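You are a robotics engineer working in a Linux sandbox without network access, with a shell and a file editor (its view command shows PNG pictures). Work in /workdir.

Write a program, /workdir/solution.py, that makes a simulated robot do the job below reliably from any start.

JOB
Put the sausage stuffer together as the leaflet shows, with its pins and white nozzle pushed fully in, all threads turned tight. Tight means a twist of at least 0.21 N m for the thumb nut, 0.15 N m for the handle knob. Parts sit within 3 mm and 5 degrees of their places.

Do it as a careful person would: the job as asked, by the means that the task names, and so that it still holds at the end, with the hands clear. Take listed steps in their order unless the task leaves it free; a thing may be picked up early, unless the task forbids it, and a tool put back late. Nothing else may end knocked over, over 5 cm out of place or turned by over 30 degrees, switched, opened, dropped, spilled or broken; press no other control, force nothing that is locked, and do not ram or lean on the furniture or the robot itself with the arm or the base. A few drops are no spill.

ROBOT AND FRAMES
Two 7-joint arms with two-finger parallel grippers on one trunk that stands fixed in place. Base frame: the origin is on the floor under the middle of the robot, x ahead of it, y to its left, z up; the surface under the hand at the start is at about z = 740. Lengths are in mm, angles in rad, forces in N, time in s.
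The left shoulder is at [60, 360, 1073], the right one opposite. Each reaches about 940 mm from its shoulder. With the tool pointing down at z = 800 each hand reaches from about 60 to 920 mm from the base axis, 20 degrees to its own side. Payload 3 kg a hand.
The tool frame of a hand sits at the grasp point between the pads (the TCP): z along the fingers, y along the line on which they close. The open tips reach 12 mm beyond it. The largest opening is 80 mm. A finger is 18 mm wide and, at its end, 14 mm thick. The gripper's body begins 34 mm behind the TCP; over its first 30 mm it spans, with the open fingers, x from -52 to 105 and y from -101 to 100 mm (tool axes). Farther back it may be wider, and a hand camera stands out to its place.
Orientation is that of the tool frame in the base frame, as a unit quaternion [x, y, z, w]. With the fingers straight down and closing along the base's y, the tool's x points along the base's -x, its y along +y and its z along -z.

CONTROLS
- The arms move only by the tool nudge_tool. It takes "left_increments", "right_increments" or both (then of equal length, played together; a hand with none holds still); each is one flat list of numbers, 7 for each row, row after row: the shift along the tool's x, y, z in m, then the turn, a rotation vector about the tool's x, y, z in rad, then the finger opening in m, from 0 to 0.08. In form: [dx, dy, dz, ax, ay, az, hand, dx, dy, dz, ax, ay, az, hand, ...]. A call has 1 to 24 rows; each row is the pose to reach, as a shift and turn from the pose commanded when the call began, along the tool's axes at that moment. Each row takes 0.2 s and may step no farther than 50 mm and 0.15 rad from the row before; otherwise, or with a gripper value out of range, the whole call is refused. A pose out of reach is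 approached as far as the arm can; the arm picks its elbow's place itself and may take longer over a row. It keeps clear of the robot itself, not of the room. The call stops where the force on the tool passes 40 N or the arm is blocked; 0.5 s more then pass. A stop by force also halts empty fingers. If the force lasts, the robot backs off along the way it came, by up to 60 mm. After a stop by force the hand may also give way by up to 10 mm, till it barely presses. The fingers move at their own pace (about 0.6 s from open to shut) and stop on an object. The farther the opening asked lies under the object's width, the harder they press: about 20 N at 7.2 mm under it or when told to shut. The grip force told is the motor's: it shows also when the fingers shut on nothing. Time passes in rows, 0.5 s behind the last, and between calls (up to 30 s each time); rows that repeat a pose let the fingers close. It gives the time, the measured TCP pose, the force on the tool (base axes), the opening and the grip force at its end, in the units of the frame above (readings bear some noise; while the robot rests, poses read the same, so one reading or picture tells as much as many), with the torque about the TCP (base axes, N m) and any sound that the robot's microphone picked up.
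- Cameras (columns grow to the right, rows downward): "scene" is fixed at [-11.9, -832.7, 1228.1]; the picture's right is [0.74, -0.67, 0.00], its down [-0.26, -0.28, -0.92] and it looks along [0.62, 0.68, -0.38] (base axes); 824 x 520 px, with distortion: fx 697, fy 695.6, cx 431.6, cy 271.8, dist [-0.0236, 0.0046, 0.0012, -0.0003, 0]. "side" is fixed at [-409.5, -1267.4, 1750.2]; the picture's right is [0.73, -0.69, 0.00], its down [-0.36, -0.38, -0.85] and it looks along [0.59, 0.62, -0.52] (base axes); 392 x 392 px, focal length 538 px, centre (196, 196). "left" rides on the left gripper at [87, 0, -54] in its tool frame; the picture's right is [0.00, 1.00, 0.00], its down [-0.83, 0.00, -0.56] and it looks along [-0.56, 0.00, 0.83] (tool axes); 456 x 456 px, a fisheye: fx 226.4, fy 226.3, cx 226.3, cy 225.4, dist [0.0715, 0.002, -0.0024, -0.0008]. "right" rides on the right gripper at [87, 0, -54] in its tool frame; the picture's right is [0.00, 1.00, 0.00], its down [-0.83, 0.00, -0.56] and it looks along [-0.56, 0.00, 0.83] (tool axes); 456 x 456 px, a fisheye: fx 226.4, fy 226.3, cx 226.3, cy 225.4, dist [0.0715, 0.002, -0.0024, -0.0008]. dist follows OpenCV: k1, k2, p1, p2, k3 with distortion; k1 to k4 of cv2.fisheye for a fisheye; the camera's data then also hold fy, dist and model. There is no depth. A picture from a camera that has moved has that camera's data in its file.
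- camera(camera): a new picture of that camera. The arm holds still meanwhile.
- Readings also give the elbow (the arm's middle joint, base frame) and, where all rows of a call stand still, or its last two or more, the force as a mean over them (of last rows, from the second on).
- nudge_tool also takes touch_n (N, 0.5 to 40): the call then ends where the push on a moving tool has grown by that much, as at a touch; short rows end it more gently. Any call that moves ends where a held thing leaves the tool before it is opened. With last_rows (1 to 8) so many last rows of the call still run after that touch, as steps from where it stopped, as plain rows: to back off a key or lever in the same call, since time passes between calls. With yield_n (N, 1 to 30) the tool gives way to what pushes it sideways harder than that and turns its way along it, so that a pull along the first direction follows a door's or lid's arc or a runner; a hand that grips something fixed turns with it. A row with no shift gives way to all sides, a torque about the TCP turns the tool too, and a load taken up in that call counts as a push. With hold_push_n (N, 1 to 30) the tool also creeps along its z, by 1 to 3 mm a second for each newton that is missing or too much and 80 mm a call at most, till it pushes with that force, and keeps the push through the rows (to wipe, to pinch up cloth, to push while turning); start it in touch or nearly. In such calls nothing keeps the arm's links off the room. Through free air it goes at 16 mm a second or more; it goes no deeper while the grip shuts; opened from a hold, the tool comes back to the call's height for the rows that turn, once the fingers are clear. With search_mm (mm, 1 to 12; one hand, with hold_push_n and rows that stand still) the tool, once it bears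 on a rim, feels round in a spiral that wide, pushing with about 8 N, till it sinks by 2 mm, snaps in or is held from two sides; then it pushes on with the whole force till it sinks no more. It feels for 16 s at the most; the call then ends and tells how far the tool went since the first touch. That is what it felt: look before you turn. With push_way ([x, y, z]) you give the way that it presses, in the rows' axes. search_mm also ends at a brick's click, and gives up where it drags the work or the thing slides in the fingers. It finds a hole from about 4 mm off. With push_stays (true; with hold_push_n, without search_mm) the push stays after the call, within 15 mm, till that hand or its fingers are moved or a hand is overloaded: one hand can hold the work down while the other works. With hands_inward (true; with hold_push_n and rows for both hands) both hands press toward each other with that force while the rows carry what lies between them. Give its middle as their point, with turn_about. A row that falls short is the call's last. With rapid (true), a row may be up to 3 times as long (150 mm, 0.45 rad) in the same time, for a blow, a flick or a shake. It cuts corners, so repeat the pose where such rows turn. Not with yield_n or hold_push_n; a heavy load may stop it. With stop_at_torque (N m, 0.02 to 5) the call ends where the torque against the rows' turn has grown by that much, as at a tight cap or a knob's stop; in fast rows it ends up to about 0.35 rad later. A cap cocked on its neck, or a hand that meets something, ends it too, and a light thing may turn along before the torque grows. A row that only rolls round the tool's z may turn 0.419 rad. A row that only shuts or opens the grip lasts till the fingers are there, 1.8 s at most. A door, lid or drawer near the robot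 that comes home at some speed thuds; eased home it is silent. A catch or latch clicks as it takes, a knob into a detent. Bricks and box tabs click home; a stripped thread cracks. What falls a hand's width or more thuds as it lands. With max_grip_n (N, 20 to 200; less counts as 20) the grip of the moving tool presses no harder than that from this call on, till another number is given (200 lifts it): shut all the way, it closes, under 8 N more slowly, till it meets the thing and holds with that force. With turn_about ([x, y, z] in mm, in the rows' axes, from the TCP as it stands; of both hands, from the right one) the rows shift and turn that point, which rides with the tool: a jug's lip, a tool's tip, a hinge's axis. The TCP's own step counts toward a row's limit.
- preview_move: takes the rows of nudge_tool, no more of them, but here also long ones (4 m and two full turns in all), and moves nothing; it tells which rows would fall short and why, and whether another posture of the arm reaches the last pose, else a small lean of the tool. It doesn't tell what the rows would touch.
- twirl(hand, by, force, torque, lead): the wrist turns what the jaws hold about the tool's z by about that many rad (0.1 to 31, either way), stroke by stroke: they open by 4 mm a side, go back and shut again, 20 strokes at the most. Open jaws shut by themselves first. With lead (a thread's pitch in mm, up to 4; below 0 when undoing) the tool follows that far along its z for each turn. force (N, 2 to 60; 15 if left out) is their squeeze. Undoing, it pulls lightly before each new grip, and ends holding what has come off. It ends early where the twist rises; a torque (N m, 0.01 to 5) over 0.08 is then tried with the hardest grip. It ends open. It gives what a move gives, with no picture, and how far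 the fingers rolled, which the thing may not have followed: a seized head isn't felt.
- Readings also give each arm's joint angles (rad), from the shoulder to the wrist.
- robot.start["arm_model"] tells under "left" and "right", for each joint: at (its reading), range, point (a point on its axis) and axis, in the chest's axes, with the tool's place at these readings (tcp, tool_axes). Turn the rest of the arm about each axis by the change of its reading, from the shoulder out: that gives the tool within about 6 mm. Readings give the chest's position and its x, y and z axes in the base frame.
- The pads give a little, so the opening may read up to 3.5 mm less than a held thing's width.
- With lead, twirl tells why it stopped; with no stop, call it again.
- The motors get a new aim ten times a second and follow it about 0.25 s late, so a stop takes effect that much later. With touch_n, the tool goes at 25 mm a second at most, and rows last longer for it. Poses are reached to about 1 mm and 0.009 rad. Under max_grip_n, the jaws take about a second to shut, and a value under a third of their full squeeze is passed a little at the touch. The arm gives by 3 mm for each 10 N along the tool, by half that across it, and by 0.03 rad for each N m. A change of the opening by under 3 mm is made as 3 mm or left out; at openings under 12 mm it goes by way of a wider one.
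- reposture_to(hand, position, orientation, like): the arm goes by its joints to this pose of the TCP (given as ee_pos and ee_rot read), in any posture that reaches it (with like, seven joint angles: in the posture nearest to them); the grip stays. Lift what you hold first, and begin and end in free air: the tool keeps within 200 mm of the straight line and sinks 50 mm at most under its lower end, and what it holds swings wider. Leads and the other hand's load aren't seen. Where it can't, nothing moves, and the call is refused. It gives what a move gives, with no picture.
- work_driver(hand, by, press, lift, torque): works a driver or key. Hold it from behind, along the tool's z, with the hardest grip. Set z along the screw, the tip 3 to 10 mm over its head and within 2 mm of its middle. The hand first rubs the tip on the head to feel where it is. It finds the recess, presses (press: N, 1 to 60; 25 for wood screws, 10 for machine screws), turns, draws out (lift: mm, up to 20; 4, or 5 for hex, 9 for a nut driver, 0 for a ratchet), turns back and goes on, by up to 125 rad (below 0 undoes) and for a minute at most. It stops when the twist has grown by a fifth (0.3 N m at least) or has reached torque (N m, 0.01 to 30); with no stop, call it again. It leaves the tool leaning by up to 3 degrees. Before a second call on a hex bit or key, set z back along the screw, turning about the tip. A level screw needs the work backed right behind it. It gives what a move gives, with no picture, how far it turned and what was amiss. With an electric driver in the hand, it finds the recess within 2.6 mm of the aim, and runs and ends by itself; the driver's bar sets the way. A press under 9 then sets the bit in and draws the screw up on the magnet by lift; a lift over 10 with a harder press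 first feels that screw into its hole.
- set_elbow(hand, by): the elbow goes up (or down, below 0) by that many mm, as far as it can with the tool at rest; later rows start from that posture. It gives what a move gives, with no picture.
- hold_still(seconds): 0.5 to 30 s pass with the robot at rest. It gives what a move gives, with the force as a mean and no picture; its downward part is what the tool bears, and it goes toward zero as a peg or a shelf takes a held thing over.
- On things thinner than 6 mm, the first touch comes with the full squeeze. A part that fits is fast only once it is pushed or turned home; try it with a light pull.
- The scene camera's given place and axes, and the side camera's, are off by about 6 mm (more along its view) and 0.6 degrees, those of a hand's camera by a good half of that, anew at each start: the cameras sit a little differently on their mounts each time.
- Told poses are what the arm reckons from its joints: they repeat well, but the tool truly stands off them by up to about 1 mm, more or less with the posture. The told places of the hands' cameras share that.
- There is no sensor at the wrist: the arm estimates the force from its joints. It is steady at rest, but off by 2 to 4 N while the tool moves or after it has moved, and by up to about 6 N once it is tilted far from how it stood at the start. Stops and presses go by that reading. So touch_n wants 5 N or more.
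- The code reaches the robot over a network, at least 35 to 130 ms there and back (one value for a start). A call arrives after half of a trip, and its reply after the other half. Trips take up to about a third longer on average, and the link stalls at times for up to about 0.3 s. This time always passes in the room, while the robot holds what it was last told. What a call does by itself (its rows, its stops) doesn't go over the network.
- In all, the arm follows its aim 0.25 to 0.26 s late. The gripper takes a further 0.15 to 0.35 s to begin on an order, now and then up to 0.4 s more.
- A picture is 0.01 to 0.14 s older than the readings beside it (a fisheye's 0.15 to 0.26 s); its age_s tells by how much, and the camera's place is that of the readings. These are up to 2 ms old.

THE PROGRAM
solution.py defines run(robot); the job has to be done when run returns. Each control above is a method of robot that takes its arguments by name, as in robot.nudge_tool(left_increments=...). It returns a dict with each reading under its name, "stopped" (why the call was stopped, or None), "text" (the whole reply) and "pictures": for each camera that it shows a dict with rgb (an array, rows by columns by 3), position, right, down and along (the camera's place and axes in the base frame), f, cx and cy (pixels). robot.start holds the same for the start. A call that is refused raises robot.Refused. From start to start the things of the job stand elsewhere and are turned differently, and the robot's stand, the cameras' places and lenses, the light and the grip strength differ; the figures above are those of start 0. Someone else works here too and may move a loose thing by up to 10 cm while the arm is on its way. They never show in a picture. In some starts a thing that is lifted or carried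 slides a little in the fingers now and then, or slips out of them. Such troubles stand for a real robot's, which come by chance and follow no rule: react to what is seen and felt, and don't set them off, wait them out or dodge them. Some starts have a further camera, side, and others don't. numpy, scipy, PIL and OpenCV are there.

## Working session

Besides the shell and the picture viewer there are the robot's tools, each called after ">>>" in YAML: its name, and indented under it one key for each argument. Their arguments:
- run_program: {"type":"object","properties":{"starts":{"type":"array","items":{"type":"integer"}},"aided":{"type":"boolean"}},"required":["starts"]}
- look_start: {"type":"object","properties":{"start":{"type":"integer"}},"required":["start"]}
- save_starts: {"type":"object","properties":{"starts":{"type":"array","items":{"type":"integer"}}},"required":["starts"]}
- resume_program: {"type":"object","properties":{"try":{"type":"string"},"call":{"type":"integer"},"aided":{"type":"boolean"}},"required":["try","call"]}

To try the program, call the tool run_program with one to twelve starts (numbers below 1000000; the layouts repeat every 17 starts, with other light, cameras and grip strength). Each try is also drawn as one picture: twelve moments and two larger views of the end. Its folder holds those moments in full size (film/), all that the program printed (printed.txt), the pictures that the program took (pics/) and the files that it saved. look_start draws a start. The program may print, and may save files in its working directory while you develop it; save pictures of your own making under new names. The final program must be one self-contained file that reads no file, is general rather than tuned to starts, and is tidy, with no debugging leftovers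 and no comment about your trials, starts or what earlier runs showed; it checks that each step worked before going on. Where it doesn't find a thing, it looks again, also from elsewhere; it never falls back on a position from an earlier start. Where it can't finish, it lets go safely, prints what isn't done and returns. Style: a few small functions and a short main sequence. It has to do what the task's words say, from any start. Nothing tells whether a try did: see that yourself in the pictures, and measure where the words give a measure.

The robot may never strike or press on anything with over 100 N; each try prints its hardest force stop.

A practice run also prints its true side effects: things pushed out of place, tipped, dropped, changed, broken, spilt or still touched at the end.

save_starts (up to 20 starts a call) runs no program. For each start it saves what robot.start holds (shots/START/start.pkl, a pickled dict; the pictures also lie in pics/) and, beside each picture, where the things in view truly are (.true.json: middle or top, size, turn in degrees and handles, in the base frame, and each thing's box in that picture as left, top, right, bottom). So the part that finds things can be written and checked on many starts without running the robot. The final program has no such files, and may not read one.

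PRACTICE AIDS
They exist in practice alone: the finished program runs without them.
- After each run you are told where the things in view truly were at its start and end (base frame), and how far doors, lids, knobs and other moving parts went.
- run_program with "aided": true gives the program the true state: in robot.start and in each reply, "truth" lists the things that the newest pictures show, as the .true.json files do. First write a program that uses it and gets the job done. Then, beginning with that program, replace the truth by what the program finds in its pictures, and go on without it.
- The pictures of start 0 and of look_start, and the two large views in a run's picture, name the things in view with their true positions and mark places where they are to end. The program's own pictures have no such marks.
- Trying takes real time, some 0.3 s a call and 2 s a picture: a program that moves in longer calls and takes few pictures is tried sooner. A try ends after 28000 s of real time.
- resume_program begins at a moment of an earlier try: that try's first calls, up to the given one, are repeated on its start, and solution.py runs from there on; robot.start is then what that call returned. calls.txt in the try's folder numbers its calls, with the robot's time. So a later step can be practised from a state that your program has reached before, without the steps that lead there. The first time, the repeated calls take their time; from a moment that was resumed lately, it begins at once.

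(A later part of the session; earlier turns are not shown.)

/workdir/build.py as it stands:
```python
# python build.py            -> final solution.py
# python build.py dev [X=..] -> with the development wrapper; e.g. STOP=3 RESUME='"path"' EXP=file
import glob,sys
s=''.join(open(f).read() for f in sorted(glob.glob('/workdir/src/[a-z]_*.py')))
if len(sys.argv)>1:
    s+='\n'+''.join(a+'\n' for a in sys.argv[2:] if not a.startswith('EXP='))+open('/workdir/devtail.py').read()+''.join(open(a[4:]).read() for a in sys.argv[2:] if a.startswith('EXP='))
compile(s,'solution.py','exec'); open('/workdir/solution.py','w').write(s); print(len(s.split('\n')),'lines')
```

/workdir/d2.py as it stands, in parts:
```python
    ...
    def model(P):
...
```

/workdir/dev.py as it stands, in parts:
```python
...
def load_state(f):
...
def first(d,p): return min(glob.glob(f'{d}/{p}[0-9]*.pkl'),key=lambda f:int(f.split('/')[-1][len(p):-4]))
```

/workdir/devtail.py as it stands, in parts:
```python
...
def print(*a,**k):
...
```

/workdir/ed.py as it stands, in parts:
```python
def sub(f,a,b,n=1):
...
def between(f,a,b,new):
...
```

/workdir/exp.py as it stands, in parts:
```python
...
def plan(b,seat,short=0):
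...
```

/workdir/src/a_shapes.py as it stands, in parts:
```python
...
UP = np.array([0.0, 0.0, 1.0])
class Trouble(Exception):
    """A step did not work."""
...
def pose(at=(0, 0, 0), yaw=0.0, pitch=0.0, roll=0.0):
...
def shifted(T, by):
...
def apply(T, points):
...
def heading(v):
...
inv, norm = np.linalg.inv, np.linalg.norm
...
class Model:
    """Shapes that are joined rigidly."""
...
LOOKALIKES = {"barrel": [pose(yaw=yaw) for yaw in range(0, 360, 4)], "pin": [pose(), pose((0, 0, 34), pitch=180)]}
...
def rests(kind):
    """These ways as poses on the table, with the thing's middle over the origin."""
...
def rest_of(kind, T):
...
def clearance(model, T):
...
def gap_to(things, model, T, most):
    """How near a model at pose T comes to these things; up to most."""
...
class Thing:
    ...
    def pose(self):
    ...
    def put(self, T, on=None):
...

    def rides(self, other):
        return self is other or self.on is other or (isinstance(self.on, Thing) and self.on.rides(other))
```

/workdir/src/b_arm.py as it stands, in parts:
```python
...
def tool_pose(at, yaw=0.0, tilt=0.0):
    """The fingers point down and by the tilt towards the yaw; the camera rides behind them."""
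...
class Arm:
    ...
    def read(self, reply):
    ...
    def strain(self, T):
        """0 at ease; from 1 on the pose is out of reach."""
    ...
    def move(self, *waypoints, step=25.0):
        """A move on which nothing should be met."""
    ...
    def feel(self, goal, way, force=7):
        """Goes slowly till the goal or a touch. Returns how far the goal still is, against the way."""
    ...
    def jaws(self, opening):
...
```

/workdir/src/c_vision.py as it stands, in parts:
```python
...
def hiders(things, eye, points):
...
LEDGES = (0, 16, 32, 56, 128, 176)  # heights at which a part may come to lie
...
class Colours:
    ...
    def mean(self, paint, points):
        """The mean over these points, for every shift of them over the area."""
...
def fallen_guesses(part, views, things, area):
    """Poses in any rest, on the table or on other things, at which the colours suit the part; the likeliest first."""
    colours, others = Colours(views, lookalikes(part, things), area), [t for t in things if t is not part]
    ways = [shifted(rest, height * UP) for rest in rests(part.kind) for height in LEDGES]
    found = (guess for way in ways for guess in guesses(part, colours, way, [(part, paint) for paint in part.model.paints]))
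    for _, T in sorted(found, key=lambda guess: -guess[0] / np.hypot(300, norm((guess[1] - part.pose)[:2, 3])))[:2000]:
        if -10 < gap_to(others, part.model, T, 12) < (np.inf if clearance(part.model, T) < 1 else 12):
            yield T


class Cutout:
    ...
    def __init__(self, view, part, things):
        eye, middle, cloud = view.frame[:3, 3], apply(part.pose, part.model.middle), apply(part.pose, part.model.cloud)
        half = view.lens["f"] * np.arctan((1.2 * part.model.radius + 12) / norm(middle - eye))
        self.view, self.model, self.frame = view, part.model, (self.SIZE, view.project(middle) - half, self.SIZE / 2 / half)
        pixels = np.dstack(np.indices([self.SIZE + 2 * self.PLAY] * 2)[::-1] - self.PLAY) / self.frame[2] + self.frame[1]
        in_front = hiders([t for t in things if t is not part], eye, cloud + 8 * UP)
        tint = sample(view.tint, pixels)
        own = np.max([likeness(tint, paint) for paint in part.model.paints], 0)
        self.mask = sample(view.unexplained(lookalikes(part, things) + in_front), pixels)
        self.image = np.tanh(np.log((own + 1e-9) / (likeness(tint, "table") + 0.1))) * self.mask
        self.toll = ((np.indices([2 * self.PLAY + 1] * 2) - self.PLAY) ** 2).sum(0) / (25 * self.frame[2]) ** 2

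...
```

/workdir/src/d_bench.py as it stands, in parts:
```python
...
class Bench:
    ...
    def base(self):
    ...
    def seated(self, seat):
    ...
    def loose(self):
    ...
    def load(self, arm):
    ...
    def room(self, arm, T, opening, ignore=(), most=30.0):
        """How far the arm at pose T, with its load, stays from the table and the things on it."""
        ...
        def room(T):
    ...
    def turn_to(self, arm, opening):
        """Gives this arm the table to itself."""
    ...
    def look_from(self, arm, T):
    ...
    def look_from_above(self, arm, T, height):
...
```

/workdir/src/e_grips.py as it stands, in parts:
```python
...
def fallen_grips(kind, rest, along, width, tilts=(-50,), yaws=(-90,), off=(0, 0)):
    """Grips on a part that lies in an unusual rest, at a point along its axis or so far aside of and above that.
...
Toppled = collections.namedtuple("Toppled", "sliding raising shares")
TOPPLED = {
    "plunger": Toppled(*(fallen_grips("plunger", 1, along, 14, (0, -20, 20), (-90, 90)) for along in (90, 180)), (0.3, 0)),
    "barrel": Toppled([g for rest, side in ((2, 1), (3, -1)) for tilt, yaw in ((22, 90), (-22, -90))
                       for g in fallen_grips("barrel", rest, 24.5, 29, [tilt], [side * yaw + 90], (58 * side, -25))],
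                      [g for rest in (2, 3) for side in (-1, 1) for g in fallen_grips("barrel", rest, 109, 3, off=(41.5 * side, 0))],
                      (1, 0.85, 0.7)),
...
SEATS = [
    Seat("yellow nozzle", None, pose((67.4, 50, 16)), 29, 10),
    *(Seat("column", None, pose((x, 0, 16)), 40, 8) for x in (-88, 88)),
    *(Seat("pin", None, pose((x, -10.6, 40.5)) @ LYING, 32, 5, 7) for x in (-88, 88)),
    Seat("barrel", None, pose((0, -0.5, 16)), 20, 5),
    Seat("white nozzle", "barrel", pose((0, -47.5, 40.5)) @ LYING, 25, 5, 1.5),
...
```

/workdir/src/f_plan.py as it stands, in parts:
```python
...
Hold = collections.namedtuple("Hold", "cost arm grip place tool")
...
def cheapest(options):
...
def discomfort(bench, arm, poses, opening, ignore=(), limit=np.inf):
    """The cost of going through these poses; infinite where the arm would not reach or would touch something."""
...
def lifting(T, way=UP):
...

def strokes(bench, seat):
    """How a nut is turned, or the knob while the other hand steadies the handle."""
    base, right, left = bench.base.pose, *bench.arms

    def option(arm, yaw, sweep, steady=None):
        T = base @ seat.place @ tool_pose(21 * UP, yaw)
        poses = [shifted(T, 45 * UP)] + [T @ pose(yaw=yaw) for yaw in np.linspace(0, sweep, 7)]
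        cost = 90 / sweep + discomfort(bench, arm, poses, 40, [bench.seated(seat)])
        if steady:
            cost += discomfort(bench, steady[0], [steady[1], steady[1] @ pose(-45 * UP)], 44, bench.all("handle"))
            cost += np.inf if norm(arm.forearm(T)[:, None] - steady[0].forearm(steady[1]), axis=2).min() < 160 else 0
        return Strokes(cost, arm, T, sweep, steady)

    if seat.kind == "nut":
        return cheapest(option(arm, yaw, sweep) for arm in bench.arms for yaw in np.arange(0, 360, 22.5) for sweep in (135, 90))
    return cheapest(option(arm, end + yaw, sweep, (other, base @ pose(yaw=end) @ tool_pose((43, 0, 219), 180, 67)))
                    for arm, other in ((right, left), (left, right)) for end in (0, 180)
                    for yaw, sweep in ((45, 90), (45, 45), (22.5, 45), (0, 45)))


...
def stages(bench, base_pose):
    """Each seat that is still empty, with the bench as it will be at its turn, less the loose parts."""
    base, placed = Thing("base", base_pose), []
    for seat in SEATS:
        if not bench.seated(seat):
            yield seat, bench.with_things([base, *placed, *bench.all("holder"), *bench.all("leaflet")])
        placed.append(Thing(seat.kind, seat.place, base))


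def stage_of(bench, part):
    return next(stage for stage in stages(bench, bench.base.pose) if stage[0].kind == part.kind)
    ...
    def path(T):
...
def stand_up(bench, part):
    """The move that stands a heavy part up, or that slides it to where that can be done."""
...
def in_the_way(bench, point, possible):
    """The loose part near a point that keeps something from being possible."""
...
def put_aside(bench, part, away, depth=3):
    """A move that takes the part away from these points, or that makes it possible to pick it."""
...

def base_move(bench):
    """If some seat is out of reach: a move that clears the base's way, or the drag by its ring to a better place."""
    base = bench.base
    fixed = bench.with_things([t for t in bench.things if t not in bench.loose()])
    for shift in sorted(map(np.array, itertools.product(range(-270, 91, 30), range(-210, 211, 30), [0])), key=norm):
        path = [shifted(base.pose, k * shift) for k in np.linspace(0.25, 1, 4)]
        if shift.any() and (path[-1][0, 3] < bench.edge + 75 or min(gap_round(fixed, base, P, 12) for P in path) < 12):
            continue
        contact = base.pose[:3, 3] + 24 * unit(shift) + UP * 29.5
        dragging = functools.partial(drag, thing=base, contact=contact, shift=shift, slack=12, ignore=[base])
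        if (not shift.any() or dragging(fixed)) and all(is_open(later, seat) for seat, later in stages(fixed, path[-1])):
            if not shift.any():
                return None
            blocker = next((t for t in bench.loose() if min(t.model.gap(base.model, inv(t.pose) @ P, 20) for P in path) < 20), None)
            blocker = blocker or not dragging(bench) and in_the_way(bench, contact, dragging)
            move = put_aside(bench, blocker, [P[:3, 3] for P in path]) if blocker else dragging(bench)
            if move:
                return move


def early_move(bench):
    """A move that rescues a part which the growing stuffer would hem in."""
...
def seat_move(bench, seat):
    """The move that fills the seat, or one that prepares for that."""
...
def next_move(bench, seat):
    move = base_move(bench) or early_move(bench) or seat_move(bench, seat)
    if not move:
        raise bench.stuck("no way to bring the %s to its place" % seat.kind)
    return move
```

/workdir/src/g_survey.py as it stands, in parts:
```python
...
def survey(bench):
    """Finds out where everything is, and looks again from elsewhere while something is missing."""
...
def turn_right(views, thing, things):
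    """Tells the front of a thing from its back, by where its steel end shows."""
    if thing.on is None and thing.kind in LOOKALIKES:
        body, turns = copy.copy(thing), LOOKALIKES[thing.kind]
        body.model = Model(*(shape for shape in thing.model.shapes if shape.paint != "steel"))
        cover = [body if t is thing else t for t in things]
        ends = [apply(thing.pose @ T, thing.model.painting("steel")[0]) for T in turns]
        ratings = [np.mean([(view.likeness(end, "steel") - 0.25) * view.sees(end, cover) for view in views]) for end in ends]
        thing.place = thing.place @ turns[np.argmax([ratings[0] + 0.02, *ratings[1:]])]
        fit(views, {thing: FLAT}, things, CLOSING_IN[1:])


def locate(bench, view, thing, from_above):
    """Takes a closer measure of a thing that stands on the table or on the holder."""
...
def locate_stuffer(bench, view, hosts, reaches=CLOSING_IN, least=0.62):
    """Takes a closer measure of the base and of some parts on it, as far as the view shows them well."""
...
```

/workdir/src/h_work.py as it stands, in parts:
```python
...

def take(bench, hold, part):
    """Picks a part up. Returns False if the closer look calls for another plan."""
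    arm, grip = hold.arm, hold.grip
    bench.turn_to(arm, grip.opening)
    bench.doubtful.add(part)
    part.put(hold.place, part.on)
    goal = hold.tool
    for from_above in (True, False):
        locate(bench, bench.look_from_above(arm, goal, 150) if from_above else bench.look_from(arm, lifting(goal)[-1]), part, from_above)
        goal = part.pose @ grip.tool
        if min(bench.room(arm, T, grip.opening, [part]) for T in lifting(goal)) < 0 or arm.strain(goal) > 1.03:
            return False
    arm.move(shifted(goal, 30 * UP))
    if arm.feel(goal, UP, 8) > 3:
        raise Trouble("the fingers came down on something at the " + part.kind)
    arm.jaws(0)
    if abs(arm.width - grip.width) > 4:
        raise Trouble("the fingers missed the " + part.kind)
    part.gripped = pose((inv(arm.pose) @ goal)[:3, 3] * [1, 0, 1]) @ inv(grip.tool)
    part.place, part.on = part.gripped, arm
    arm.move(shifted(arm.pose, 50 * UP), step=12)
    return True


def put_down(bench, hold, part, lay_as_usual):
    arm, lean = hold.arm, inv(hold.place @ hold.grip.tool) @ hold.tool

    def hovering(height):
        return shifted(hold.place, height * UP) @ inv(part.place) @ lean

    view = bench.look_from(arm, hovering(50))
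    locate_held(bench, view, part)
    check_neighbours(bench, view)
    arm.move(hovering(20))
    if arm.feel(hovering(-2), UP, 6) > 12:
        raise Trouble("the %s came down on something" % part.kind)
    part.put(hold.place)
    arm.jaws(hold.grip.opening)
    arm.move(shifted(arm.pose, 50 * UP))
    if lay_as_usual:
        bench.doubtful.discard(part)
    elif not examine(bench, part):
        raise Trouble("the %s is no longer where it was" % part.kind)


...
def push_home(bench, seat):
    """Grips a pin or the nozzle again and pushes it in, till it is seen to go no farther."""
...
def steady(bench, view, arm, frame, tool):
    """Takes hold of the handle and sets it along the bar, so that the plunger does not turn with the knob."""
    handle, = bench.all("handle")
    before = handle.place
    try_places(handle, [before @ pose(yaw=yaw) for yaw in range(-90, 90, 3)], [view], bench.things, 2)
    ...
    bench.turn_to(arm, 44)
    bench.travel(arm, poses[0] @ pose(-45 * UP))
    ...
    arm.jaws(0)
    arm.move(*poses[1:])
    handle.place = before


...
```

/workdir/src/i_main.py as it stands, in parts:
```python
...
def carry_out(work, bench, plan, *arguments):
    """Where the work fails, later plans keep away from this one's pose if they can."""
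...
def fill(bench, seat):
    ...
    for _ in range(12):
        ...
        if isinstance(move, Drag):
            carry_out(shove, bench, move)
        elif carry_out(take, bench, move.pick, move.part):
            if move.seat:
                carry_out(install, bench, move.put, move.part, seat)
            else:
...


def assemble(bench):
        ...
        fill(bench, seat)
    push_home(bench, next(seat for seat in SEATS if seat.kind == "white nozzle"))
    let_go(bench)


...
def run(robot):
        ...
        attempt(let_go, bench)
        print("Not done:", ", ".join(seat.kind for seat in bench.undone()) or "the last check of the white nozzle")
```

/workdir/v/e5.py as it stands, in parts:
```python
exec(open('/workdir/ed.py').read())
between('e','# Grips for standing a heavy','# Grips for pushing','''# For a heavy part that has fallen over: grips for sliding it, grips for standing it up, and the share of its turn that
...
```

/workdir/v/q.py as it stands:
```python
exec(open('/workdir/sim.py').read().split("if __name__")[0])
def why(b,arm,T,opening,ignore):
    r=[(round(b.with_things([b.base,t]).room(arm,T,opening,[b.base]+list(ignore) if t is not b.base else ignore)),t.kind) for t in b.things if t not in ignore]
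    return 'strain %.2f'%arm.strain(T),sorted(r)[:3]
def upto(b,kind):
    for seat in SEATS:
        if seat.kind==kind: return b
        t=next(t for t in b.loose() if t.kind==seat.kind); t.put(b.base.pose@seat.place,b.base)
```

```bash
cd /workdir && cat ed.py && cat > /tmp/e1.py <<'EOF'
exec(open('/workdir/ed.py').read())
# toppled parts
sub('e','''    "plunger": Toppled(*(fallen_grips("plunger", 1, along, 14, (0, -20, 20), (-90, 90)) for along in (90, 180)), (0.3, 0)),
''','''    "plunger": Toppled(*(fallen_grips("plunger", 1, along, 14, (0, -20), [-90]) + fallen_grips("plunger", 1, along, 14, (0, 20), [90])
                         for along in (90, 180)), (0.3, 0)),
''')
sub('f','''def base_move(bench):''','''def toppled_move(bench):
    """A move that gets a heavy part that has fallen over nearer to standing again."""
    for part in bench.loose():
        if part.kind in TOPPLED and abs(part.pose[2, 2]) < 0.5:
            at = apply(part.pose, part.model.middle)
            return stand_up(bench, part) or put_aside(
                bench, in_the_way(bench, at, lambda fewer: part in fewer.things and stand_up(fewer, part)), [at])


def base_move(bench):''')
sub('f','''move = base_move(bench) or early_move(bench) or seat_move(bench, seat)''','''move = toppled_move(bench) or base_move(bench) or early_move(bench) or seat_move(bench, seat)''')
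between('h','def take(bench, hold, part):','def put_down(','''def grasp(bench, hold, part, way):
    """Closes the fingers on a part, coming against the way. Returns False if the closer look calls for another plan."""
    arm, grip = hold.arm, hold.grip
    bench.turn_to(arm, grip.opening)
    bench.doubtful.add(part)
    part.put(hold.place, part.on)
    goal = hold.tool
    for from_above in (True, False):
        locate(bench, bench.look_from_above(arm, goal, 150) if from_above else bench.look_from(arm, lifting(goal, way)[-1]), part, from_above)
        goal = part.pose @ grip.tool
        if min(bench.room(arm, T, grip.opening, [part]) for T in lifting(goal, way)) < 0 or arm.strain(goal) > 1.03:
            return False
    arm.move(shifted(goal, 30 * way))
    if arm.feel(goal, way, 8) > 3:
        raise Trouble("the fingers came down on something at the " + part.kind)
    arm.jaws(0)
    if abs(arm.width - grip.width) > 4:
        raise Trouble("the fingers missed the " + part.kind)
    return True


def take(bench, hold, part):
    """Picks a part up, unless the closer look calls for another plan."""
    arm, tool = hold.arm, hold.grip.tool
    if grasp(bench, hold, part, UP):
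        part.gripped = pose((inv(arm.pose) @ part.pose @ tool)[:3, 3] * [1, 0, 1]) @ inv(tool)
        part.place, part.on = part.gripped, arm
        arm.move(shifted(arm.pose, 50 * UP), step=12)
    return part.on is arm


def haul_along(bench, hold, move):
    arm = hold.arm
    if grasp(bench, hold, move.part, -hold.tool[:3, 2]):
        off = (arm.pose - hold.tool)[:3, 3] * [1, 1, 0]
        arm.move(*(shifted(T, off) for T in move.path[1:]), step=8)
        move.part.put(shifted(move.place, off))
        arm.jaws(hold.grip.opening)
        arm.move(arm.pose @ pose(-50 * UP))
        survey(bench)


''')
sub('h','''            carry_out(shove, bench, move)
''','''            carry_out(shove, bench, move)
        elif isinstance(move, Haul):
            carry_out(haul_along, bench, move.pick, move)
''') if 'carry_out(shove' in open('/workdir/src/h_work.py').read() else sub('i','''            carry_out(shove, bench, move)
''','''            carry_out(shove, bench, move)
        elif isinstance(move, Haul):
            carry_out(haul_along, bench, move.pick, move)
''')
sub('g','''    if thing.on is None and thing.kind in LOOKALIKES:
        body, turns = copy.copy(thing), LOOKALIKES[thing.kind]
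        body.model = Model(*(shape for shape in thing.model.shapes if shape.paint != "steel"))
        cover = [body if t is thing else t for t in things]
''','''    if thing.on is None and thing.kind in LOOKALIKES and rest_of(thing.kind, thing.pose) == 0:
        turns, body = LOOKALIKES[thing.kind], thing.reduced(shape for shape in thing.model.shapes if shape.paint != "steel")
        cover = [body if t is thing else t for t in things]
''')
sub('a','''    def rides(self, other):''','''    def reduced(self, shapes):
        piece = copy.copy(self)
        piece.model = Model(*shapes)
        return piece

    def rides(self, other):''')
# fallen parts
sub('c','''        in_front = hiders([t for t in things if t is not part], eye, cloud + 8 * UP)
''','''        in_front = hiders([t.reduced([shape]) for t in things if t is not part for _, shape in t.model.solids], eye, cloud + 8 * UP)
''')
sub('c','''        if -10 < gap_to(others, part.model, T, 12) < (np.inf if clearance(part.model, T) < 1 else 12):
            yield T
''','''        x, y, _ = apply(to_leaflet @ T, part.model.middle)
        if (abs(x) > 225 or y < -105) and -10 < gap_to(others, part.model, T, 12) < (np.inf if clearance(part.model, T) < 1 else 12):
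            yield T
''')
sub('c','''    ways = [shifted(rest, height * UP) for rest in rests(part.kind) for height in LEDGES]
''','''    to_leaflet = inv(next(t for t in things if t.kind == "leaflet").pose)
    ways = [shifted(rest, height * UP) for rest in rests(part.kind) for height in LEDGES]
''')
sub('c','''    """Poses in any rest, on the table or on other things, at which the colours suit the part; the likeliest first."""''',
'''    """Poses in any rest, on the table or on other things, at which the colours suit the part; the likeliest first.
    The leaflet's pictures do not count."""''')
# pins
sub('f','''def strokes(bench, seat):''','''def poke(bench, seat):
    """The easiest way for the closed fingers to meet the head of a pin, when the barrel leaves no room to grip it."""
    place = bench.base.pose @ seat.place
    way = -place[:3, 2]

    def option(arm, yaw, tilt):
        T = tool_pose((0, 0, 0), heading(way) + yaw, tilt)
        tips = apply(T, list(itertools.product((-9, 9), (-12, 12), [12])))
        T = shifted(T, apply(place, 30 * UP) - tips[tips @ way > (tips @ way).max() - 1].mean(0))
        poses = [shifted(T, -25 * way + 30 * UP), shifted(T, -25 * way), shifted(T, 3 * way)]
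        return Hold(discomfort(bench, arm, poses, 0, [bench.seated(seat)]), arm, None, place, T)

    return cheapest(option(arm, yaw + 90 - 90 * np.sign(tilt), tilt)
                    for arm in bench.arms for yaw in range(-75, 76, 15) for tilt in (25, 35, 45, -45, -55, -65))


def strokes(bench, seat):''')
sub('h','''        arm.jaws(hold.grip.opening)
        arm.move(shifted(arm.pose, 25 * UP))
    raise Trouble("the %s does not go home" % seat.kind)
''','''        arm.move(shifted(arm.pose, -2 * way))
        arm.jaws(hold.grip.opening)
        arm.move(shifted(arm.pose, 25 * UP))
    raise Trouble("the %s does not go home" % seat.kind)


def press_home(bench, hold, seat):
    """Pushes a pin with the closed fingers, since the screwing may have let it creep out."""
    arm, way = hold.arm, -hold.place[:3, 2]
    bench.turn_to(arm, 0)
    locate_stuffer(bench, bench.look_from(arm, shifted(hold.tool, -25 * way + 30 * UP)), {})
    goal = bench.base.pose @ seat.place @ inv(hold.place) @ hold.tool
    arm.move(shifted(goal, -25 * way))
    left = arm.feel(shifted(goal, 6 * way), -way, 10) - 6
    arm.move(shifted(goal, -25 * way), shifted(goal, -25 * way + 30 * UP))
    if left > 6:
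        raise Trouble("the %s does not go home" % seat.kind)
''')
sub('h','''    """Takes hold of the handle and sets it along the bar, so that the plunger does not turn with the knob."""''',
'''    """Takes hold of the handle, sets it along the bar and presses it down, so that the plunger does not turn with the knob."""''')
sub('h','''    arm.move(*poses[1:])
''','''    arm.move(*poses[1:], shifted(poses[-1], -2 * UP))
''')
sub('i','''    push_home(bench, next(seat for seat in SEATS if seat.kind == "white nozzle"))
''','''    for seat in SEATS:
        hold = seat.kind == "pin" and poke(bench, seat)
        if hold:
            carry_out(press_home, bench, hold, seat)
        elif seat.kind == "white nozzle":
            push_home(bench, seat)
''')
sub('i','"the last check of the white nozzle"','"the last push of the pins and the white nozzle"')
EOF
python /tmp/e1.py && python build.py && sed -n 1,58p src/i_main.py | sed -n 10,50p
```

```text
def sub(f,a,b,n=1):
    f=f if '/' in f or '.' in f else __import__('glob').glob(f'/workdir/src/{f}_*.py')[0]
    s=open(f).read(); assert s.count(a)>=1,('NOT FOUND',f,a); assert n==0 or s.count(a)==1,('MANY',f,a); open(f,'w').write(s.replace(a,b))
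def between(f,a,b,new):
    f=f if '/' in f or '.' in f else __import__('glob').glob(f'/workdir/src/{f}_*.py')[0]
    s=open(f).read(); i=s.index(a); j=s.index(b,i+1) if b else len(s); open(f,'w').write(s[:i]+new+s[j:])
1959 lines
    return result


def fill(bench, seat):
    """Does one step of the leaflet, with whatever has to be moved for it first."""
    for _ in range(12):
        if bench.seated(seat):
            break
        move = next_move(bench, seat)
        if isinstance(move, Drag):
            carry_out(shove, bench, move)
        elif isinstance(move, Haul):
            carry_out(haul_along, bench, move.pick, move)
        elif carry_out(take, bench, move.pick, move.part):
            if move.seat:
                carry_out(install, bench, move.put, move.part, seat)
            else:
                carry_out(put_down, bench, move.put, move.part, rest_of(move.part.kind, move.pick.place) == 0)
    else:
        raise Trouble("no way to bring the %s to its place" % seat.kind)
    if seat.short > 5:
        (tighten if seat.torque else push_home)(bench, seat)
    bench.seated(seat).done = True
    bench.doubtful.discard(bench.seated(seat))


def assemble(bench):
    let_go(bench)
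    survey(bench)
    for seat in bench.undone():
        fill(bench, seat)
    for seat in SEATS:
        hold = seat.kind == "pin" and poke(bench, seat)
        if hold:
            carry_out(press_home, bench, hold, seat)
        elif seat.kind == "white nozzle":
            push_home(bench, seat)
    let_go(bench)


def attempt(work, *arguments):
```

```bash
cd /workdir && export OMP_NUM_THREADS=1 && ls -t v/*.py | head -30 && grep -n "^def " dev.py && cat > v/t22.py <<'EOF'
exec(open('/workdir/v/q.py').read())
for d in sorted(glob.glob('/workdir/runs/067_*')+glob.glob('/workdir/runs/065_*')):
    F=[f for f in glob.glob(d+'/s[0-9]*.pkl') if pickle.load(open(f,'rb'))['k']==13]
    if not F: continue
    b=load_state(max(F,key=lambda f:int(f.split('/s')[-1][:-4]))); out=[]; t0=time.time()
    for seat in SEATS[3:5]:
        h=poke(b,seat)
        if not h: out.append('NONE'); continue
        Q=inv(b.base.pose)@h.tool
        out.append('%s cost %.1f az %.0f tilt %.0f camz %.1f room %.1f'%(h.arm.side,h.cost,heading(Q[:,2])-90,np.degrees(np.arccos(-Q[2,2])),Q[2,0],b.room(h.arm,h.tool,0,[b.seated(seat)])))
    print(d[-11:],'yaw %.0f'%heading(b.base.pose[:,0]),out,'%.0fs'%(time.time()-t0))
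EOF
python v/t22.py
```

```text
v/t21.py
v/e5.py
v/e4.py
v/e3.py
v/t20.py
v/t19.py
v/e2.py
v/t18.py
v/mont.py
v/t17.py
v/t16.py
v/trace.py
v/t15.py
v/t14.py
v/e1.py
v/x_rec.py
v/drops.py
v/x_el.py
v/p1.py
v/d4.py
v/dd.py
v/x_drop.py
v/d3.py
v/d2.py
v/d1.py
v/pads.py
v/s30.py
v/k.py
v/w.py
v/mm.py
7:def load_views(f):
12:def overlay(v,show,things=None,size=500,gain=1.3,full=False,pad=10):
26:def load_run(k,run='037'):
31:def xyz(T): return np.r_[T[:3,3],np.degrees(untwist(T)[3:])]
32:def load_cal(k):
36:def topview(b,title='',s=0.5):
47:def load_state(f):
59:def view_at(b,run,call,width):
66:def views_of(b,f):
71:def first(d,p): return min(glob.glob(f'{d}/{p}[0-9]*.pkl'),key=lambda f:int(f.split('/')[-1][len(p):-4]))
065_start39 yaw -96 ['left cost 0.2 az -45 tilt 25 camz -0.4 room 16.9', 'right cost 0.3 az 45 tilt 25 camz -0.4 room 16.9'] 1s
065_start41 yaw 102 ['right cost 1.5 az -75 tilt 35 camz -0.6 room 11.2', 'left cost 0.5 az 60 tilt 25 camz -0.4 room 15.4'] 0s
065_start42 yaw -87 ['right cost 0.4 az -15 tilt 25 camz -0.4 room 16.9', 'right cost 0.2 az 45 tilt 25 camz -0.4 room 16.9'] 1s
065_start43 yaw -73 ['right cost 0.3 az -15 tilt 25 camz -0.4 room 16.9', 'right cost 0.3 az 45 tilt 25 camz -0.4 room 16.9'] 1s
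065_start44 yaw 56 ['right cost 0.3 az -45 tilt 25 camz -0.4 room 16.9', 'left cost 8.7 az 75 tilt 25 camz -0.4 room 4.2'] 0s
065_start45 yaw -80 ['left cost 0.3 az -45 tilt 25 camz -0.4 room 16.9', 'right cost 0.2 az 45 tilt 25 camz -0.4 room 16.9'] 1s
065_start47 yaw -91 ['left cost 0.3 az -45 tilt 25 camz -0.4 room 16.9', 'right cost 0.2 az 45 tilt 25 camz -0.4 room 16.9'] 1s
065_start50 yaw -79 ['left cost 0.3 az -45 tilt 25 camz -0.4 room 16.9', 'right cost 0.2 az 45 tilt 25 camz -0.4 room 16.9'] 1s
067_start51 yaw -90 ['left cost 0.3 az -45 tilt 25 camz -0.4 room 16.9', 'right cost 0.5 az 60 tilt 25 camz -0.4 room 16.6'] 1s
067_start52 yaw -88 ['left cost 0.3 az -45 tilt 25 camz -0.4 room 16.9', 'right cost 0.4 az 60 tilt 25 camz -0.4 room 15.4'] 1s
067_start53 yaw 125 ['right cost 5.2 az -75 tilt 35 camz -0.6 room 10.0', 'left cost 0.3 az 45 tilt 25 camz -0.4 room 16.9'] 0s
067_start54 yaw -175 ['left cost 1.3 az -15 tilt 25 camz -0.4 room 16.9', 'left cost 0.3 az 45 tilt 25 camz -0.4 room 16.9'] 0s
067_start55 yaw -171 ['left cost 0.3 az -45 tilt 25 camz -0.4 room 16.9', 'right cost 0.9 az 60 tilt 45 camz 0.7 room 11.8'] 1s
067_start56 yaw -96 ['left cost 0.2 az -45 tilt 25 camz -0.4 room 16.9', 'right cost 0.3 az 45 tilt 25 camz -0.4 room 16.9'] 1s
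067_start57 yaw -86 ['left cost 0.3 az -45 tilt 25 camz -0.4 room 16.9', 'right cost 0.2 az 45 tilt 25 camz -0.4 room 16.9'] 1s
067_start58 yaw 102 ['right cost 1.1 az -75 tilt 35 camz -0.6 room 12.2', 'left cost 0.4 az 60 tilt 25 camz -0.4 room 15.7'] 0s
067_start60 yaw -78 ['right cost 0.4 az -15 tilt 25 camz -0.4 room 16.9', 'right cost 0.3 az 45 tilt 25 camz -0.4 room 16.8'] 1s
```

```bash
cd /workdir && for f in v/t20.py v/t19.py v/d4.py; do echo "## $f"; cat $f; done; sed -n 47,72p dev.py; ls runs/06[3-7]*/iv*.pkl | wc -l; cat v/x_rec.py
```

```text
## v/t20.py
exec(open('/workdir/v/q.py').read())
E=collections.defaultdict(list)
for d in sorted(glob.glob('/workdir/runs/06[57]_*')):
    F=sorted(glob.glob(d+'/l[0-9]*.pkl'),key=lambda f:int(f.split('/l')[-1][:-4])); ns=[int(f.split('/l')[-1][:-4]) for f in F]
    kinds={int(l.split()[0]):' '.join(l.split('[')[0].split()[2:]) for l in open(d+'/log.txt') if l.split()[1:2]==['locate']}
    for f,n,m in zip(F[1:],ns[1:],ns):
        if n-m>4 or kinds[n]!=kinds[m]: continue
        b=load_state(f); v=b.view; t=min(b.all(kinds[n]),key=lambda t:norm(t.pose[:2,3]-v.tool[:2,3]))
        if t.on: continue
        T=[np.array(u['centre']) for u in b.truth if NAMES.get(u['name'])==t.kind]
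        def e():
            c=apply(t.pose,t.model.middle); return ((min(T,key=lambda x:norm(x-c))-c)*[1,1,0])@v.tool[:3,:3]
        if not T or norm(e())>8: continue
        P=t.place; r=[e()]
        for loose,reach in ((FLAT,CLOSING_IN),((1.5,1.5,0,0,0,2),CLOSING_IN[2:]),((1,1,0,0,0,2),CLOSING_IN[3:])):
            t.place=P; fit([v],{t:loose},b.things,reach); r.append(e())
        E[t.kind+(' tilted' if v.tool[2,2]>-.95 else '')].append([(np.hypot(x[0],x[2]),abs(x[1])) for x in r])
for k,v in sorted(E.items()): print(k,len(v),'mean',np.mean(v,0).round(1).tolist(),'max',np.max(v,0).round(1).tolist())
## v/t19.py
exec(open('/workdir/v/q.py').read())
import re
L=pickle.load(open('/workdir/v/held.pkl','rb')); L.sort(key=lambda l:(l[0].split('/h')[0],int(l[0].split('/h')[-1][:-4])))
E=collections.defaultdict(list); last=None; good=None
for f,kind,err in L[int(sys.argv[1])::1]:
    b=load_state(f); v=b.view; p=b.load(v.arm)[0]; n=int(f.split('/h')[-1][:-4]); run=f.split('/')[-2]
    takes=[int(l.split()[0]) for l in open(os.path.dirname(f)+'/log.txt') if ' take True' in l]; key=run,max(t for t in takes if t<=n)
    if key!=last: last=key; good=p.place; c=0
    c+=1
    if c>3 or (hash(key)%3 and kind!='pin' and err<4 and c==1): c=9; continue
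    p.place=p.gripped=good
    T=[np.array(u['centre']) for u in b.truth if NAMES.get(u['name'])==p.kind]; e=lambda:min(norm(c-apply(p.pose,p.model.middle)) for c in T)
    e0=e()
    try: locate_held(b,v,p)
    except Trouble as t: print(run,n,t); continue
    good=p.gripped; E[kind].append(e())
    if e()>4.5 or e0>5: print(run[-11:],n,kind,'%.0f->%.0f'%(e0,e()),'agr %.2f'%agreement([v],p,b.things)[0],flush=True)
print({k:(len(v),np.mean(v).round(1)) for k,v in E.items()})
## v/d4.py
exec(open('/workdir/v/dd.py').read())
import sys,time
for k in KS[int(sys.argv[1])::2]:
    b,V,L=load_drops(k); ims=[]; lab=[]; rng=np.random.default_rng(k)
    ref=pickle.load(open(f'/workdir/v/ref{k}.pkl','rb'))
    for i,u,C in L: t=b.things[i]; t.put(ref[i] if norm(apply(ref[i],t.model.middle)-u['centre'])<15 else pose())
    for i,u,C in L:
        t=b.things[i]; c=np.array(u['centre']); t0=time.time()
        if not C or len(sys.argv)>2 and t.kind not in sys.argv[2:] or u['tilt']<3 and t.kind in('column','yellow nozzle','white nozzle','plunger'): continue
        t.put(pose(c-t.model.middle+rng.normal(0,4,3)))
        r=match(t,C,b.things)
        e=apply(t.pose,t.model.middle)-u['centre']; tip=np.degrees(np.arccos(t.pose[2,2]))
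        print(k,t.kind.replace(' ','_'),'t%d/%.0f'%(u['tilt'],tip),'f%.2f a%.2f'%(r,agreement(C,t,b.things)[0]),e.round(),'%.0fs'%(time.time()-t0),flush=True)
        ref[i]=t.pose
        if norm(e)>15: t.put(pose())
    pickle.dump(ref,open(f'/workdir/v/ref{k}.pkl','wb'))
def load_state(f):
    s=pickle.load(open(f,'rb')); r=FR(); r.start=pickle.load(open('/workdir/shots/0/start.pkl','rb')); b=Bench(r)
    b.things=[Thing(k,p) for k,p,_,_ in s['things']]; b.edge=s['edge']
    for t,(_,_,o,i) in zip(b.things,s['things']): t.ideal=i; t.on=None if o is None else (b.things[o] if isinstance(o,int) else b.arms[o=='left'])
    for a,(m,o) in zip(b.arms,s['arms']): a.mount,a.opening=m,o
    for t,d in zip(b.things,s.get("done",[])): t.done=d
    b.truth=s.get('truth'); b.doubtful={b.things[i] for i in s.get('doubtful',[])}
    w=os.path.dirname(f)+'/wood.pkl'
    for a,w in zip(b.arms,s.get('wood') or (pickle.load(open(w,'rb')) if os.path.exists(w) else [])): a.wood=w
    if 'view' in s:
        d=s['view']; a=b.arms[d['side']=='left']; a.pose,a.width=d['tool'],d['opening']; b.view=View(a,d['pic'])
    return b
def view_at(b,run,call,width):
    d=(glob.glob(f'/workdir/runs/{run}')+glob.glob(f'/workdir/runs/{run}_*'))[0]; calls=[l.split() for l in open(d+'/calls.txt')]
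    n=sum(c[3]=='camera' for c in calls[:call]); f=[f for f in sorted(glob.glob(d+'/pics/*.png'),key=lambda f:int(f.split('/')[-1].split('_')[0])) if '/000_' not in f][n-1]
    pic=json.load(open(f[:-3]+'json')); pic['rgb']=cv2.imread(f)[...,::-1]; a=b.arms['left' in f]; a.width=width
    D=[x for x in pickle.load(open(sorted(glob.glob(d+'/views*.pkl'))[0],'rb')) if x['side']==a.side][0]; a.pose=D['tool']; K=inv(View(a,D['pic']).told)@D['tool']
    a.pose=View(a,pic).told@K; return View(a,pic)

def views_of(b,f):
    V=[]
    for d in pickle.load(open(f,'rb')):
        a=b.arms[d['side']=='left']; a.pose,a.width=d['tool'],d['opening']; V.append(View(a,d['pic']))
    return V
def first(d,p): return min(glob.glob(f'{d}/{p}[0-9]*.pkl'),key=lambda f:int(f.split('/')[-1][len(p):-4]))
163

def experiment(R):
    rng=np.random.default_rng(int(R.start['left_ee_pos'][0]*1000+R.start['right_ee_pos'][1]*10)%100000+5)
    b=Bench(R); survey(b); n=0
    for t in [b.things[i] for i in rng.permutation(len(b.things)) if b.things[i].kind in ('nut','knob','pin','bar','cover','handle')]:
        if n>=3: break
        if t.kind in('nut','knob') and n==2 or t.kind not in('nut','knob') and n<2 and rng.random()<.7: continue
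        h=cheapest(x._replace(cost=x.cost+x.grip.cost) for x in holds(b,t,t.pose,itertools.product(b.arms,GRIPS[t.kind])))
        try:
            if not h or not take(b,h,t): log('SKIP',t.kind); continue
        except Trouble as e:
            log('TROUBLE0',e)
        else:
            a=h.arm; T=shifted(a.pose,UP*rng.uniform(-15,25))
            for _ in range(20):
                P=jogged(T,np.r_[0,0,0,unit(np.r_[rng.normal(size=2),0])*rng.uniform(.3,.9)*(1 if t.kind in('nut','knob') else .3)])
                if a.strain(P)<.9 and b.room(a,P,50)>10: T=P; break
            a.move(T); a.jaws(h.grip.opening); a.read(R.hold_still(seconds=2))
        n+=1; log('DROP',t.kind,t.pose[:3,3])
        for tries in range(4):
            try:
                let_go(b); survey(b)
                for _ in range(7):
                    t=next((u for u in b.doubtful if abs(u.pose[2,2]-rests(u.kind)[0][2,2])>.05 or clearance(u.model,u.pose)>2),None)
                    if not t: break
                    m=hand_over(b,t) or put_aside(b,t,[]); _nm(0,m,b,None)
                    if not m: raise Trouble('no move')
                    if isinstance(m,Drag): shove(b,m)
                    elif take(b,m.pick,m.part): put_down(b,m.put,m.part,rest_of(m.part.kind,m.pick.place)==0)
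                log('RECOVERED'); b.doubtful.clear(); break
            except Trouble as e: log('TROUBLE',e)
        else: log('GAVE UP'); break
    let_go(b); ST['all']=[]; tour(b,pose()); b.look(b.arms[0])
    log('FINAL',{(u['name'],u['tilt'],u['centre'][2]) for u in ST['all'] if u['tilt']>3 and NAMES.get(u['name'])!='white nozzle'})
```

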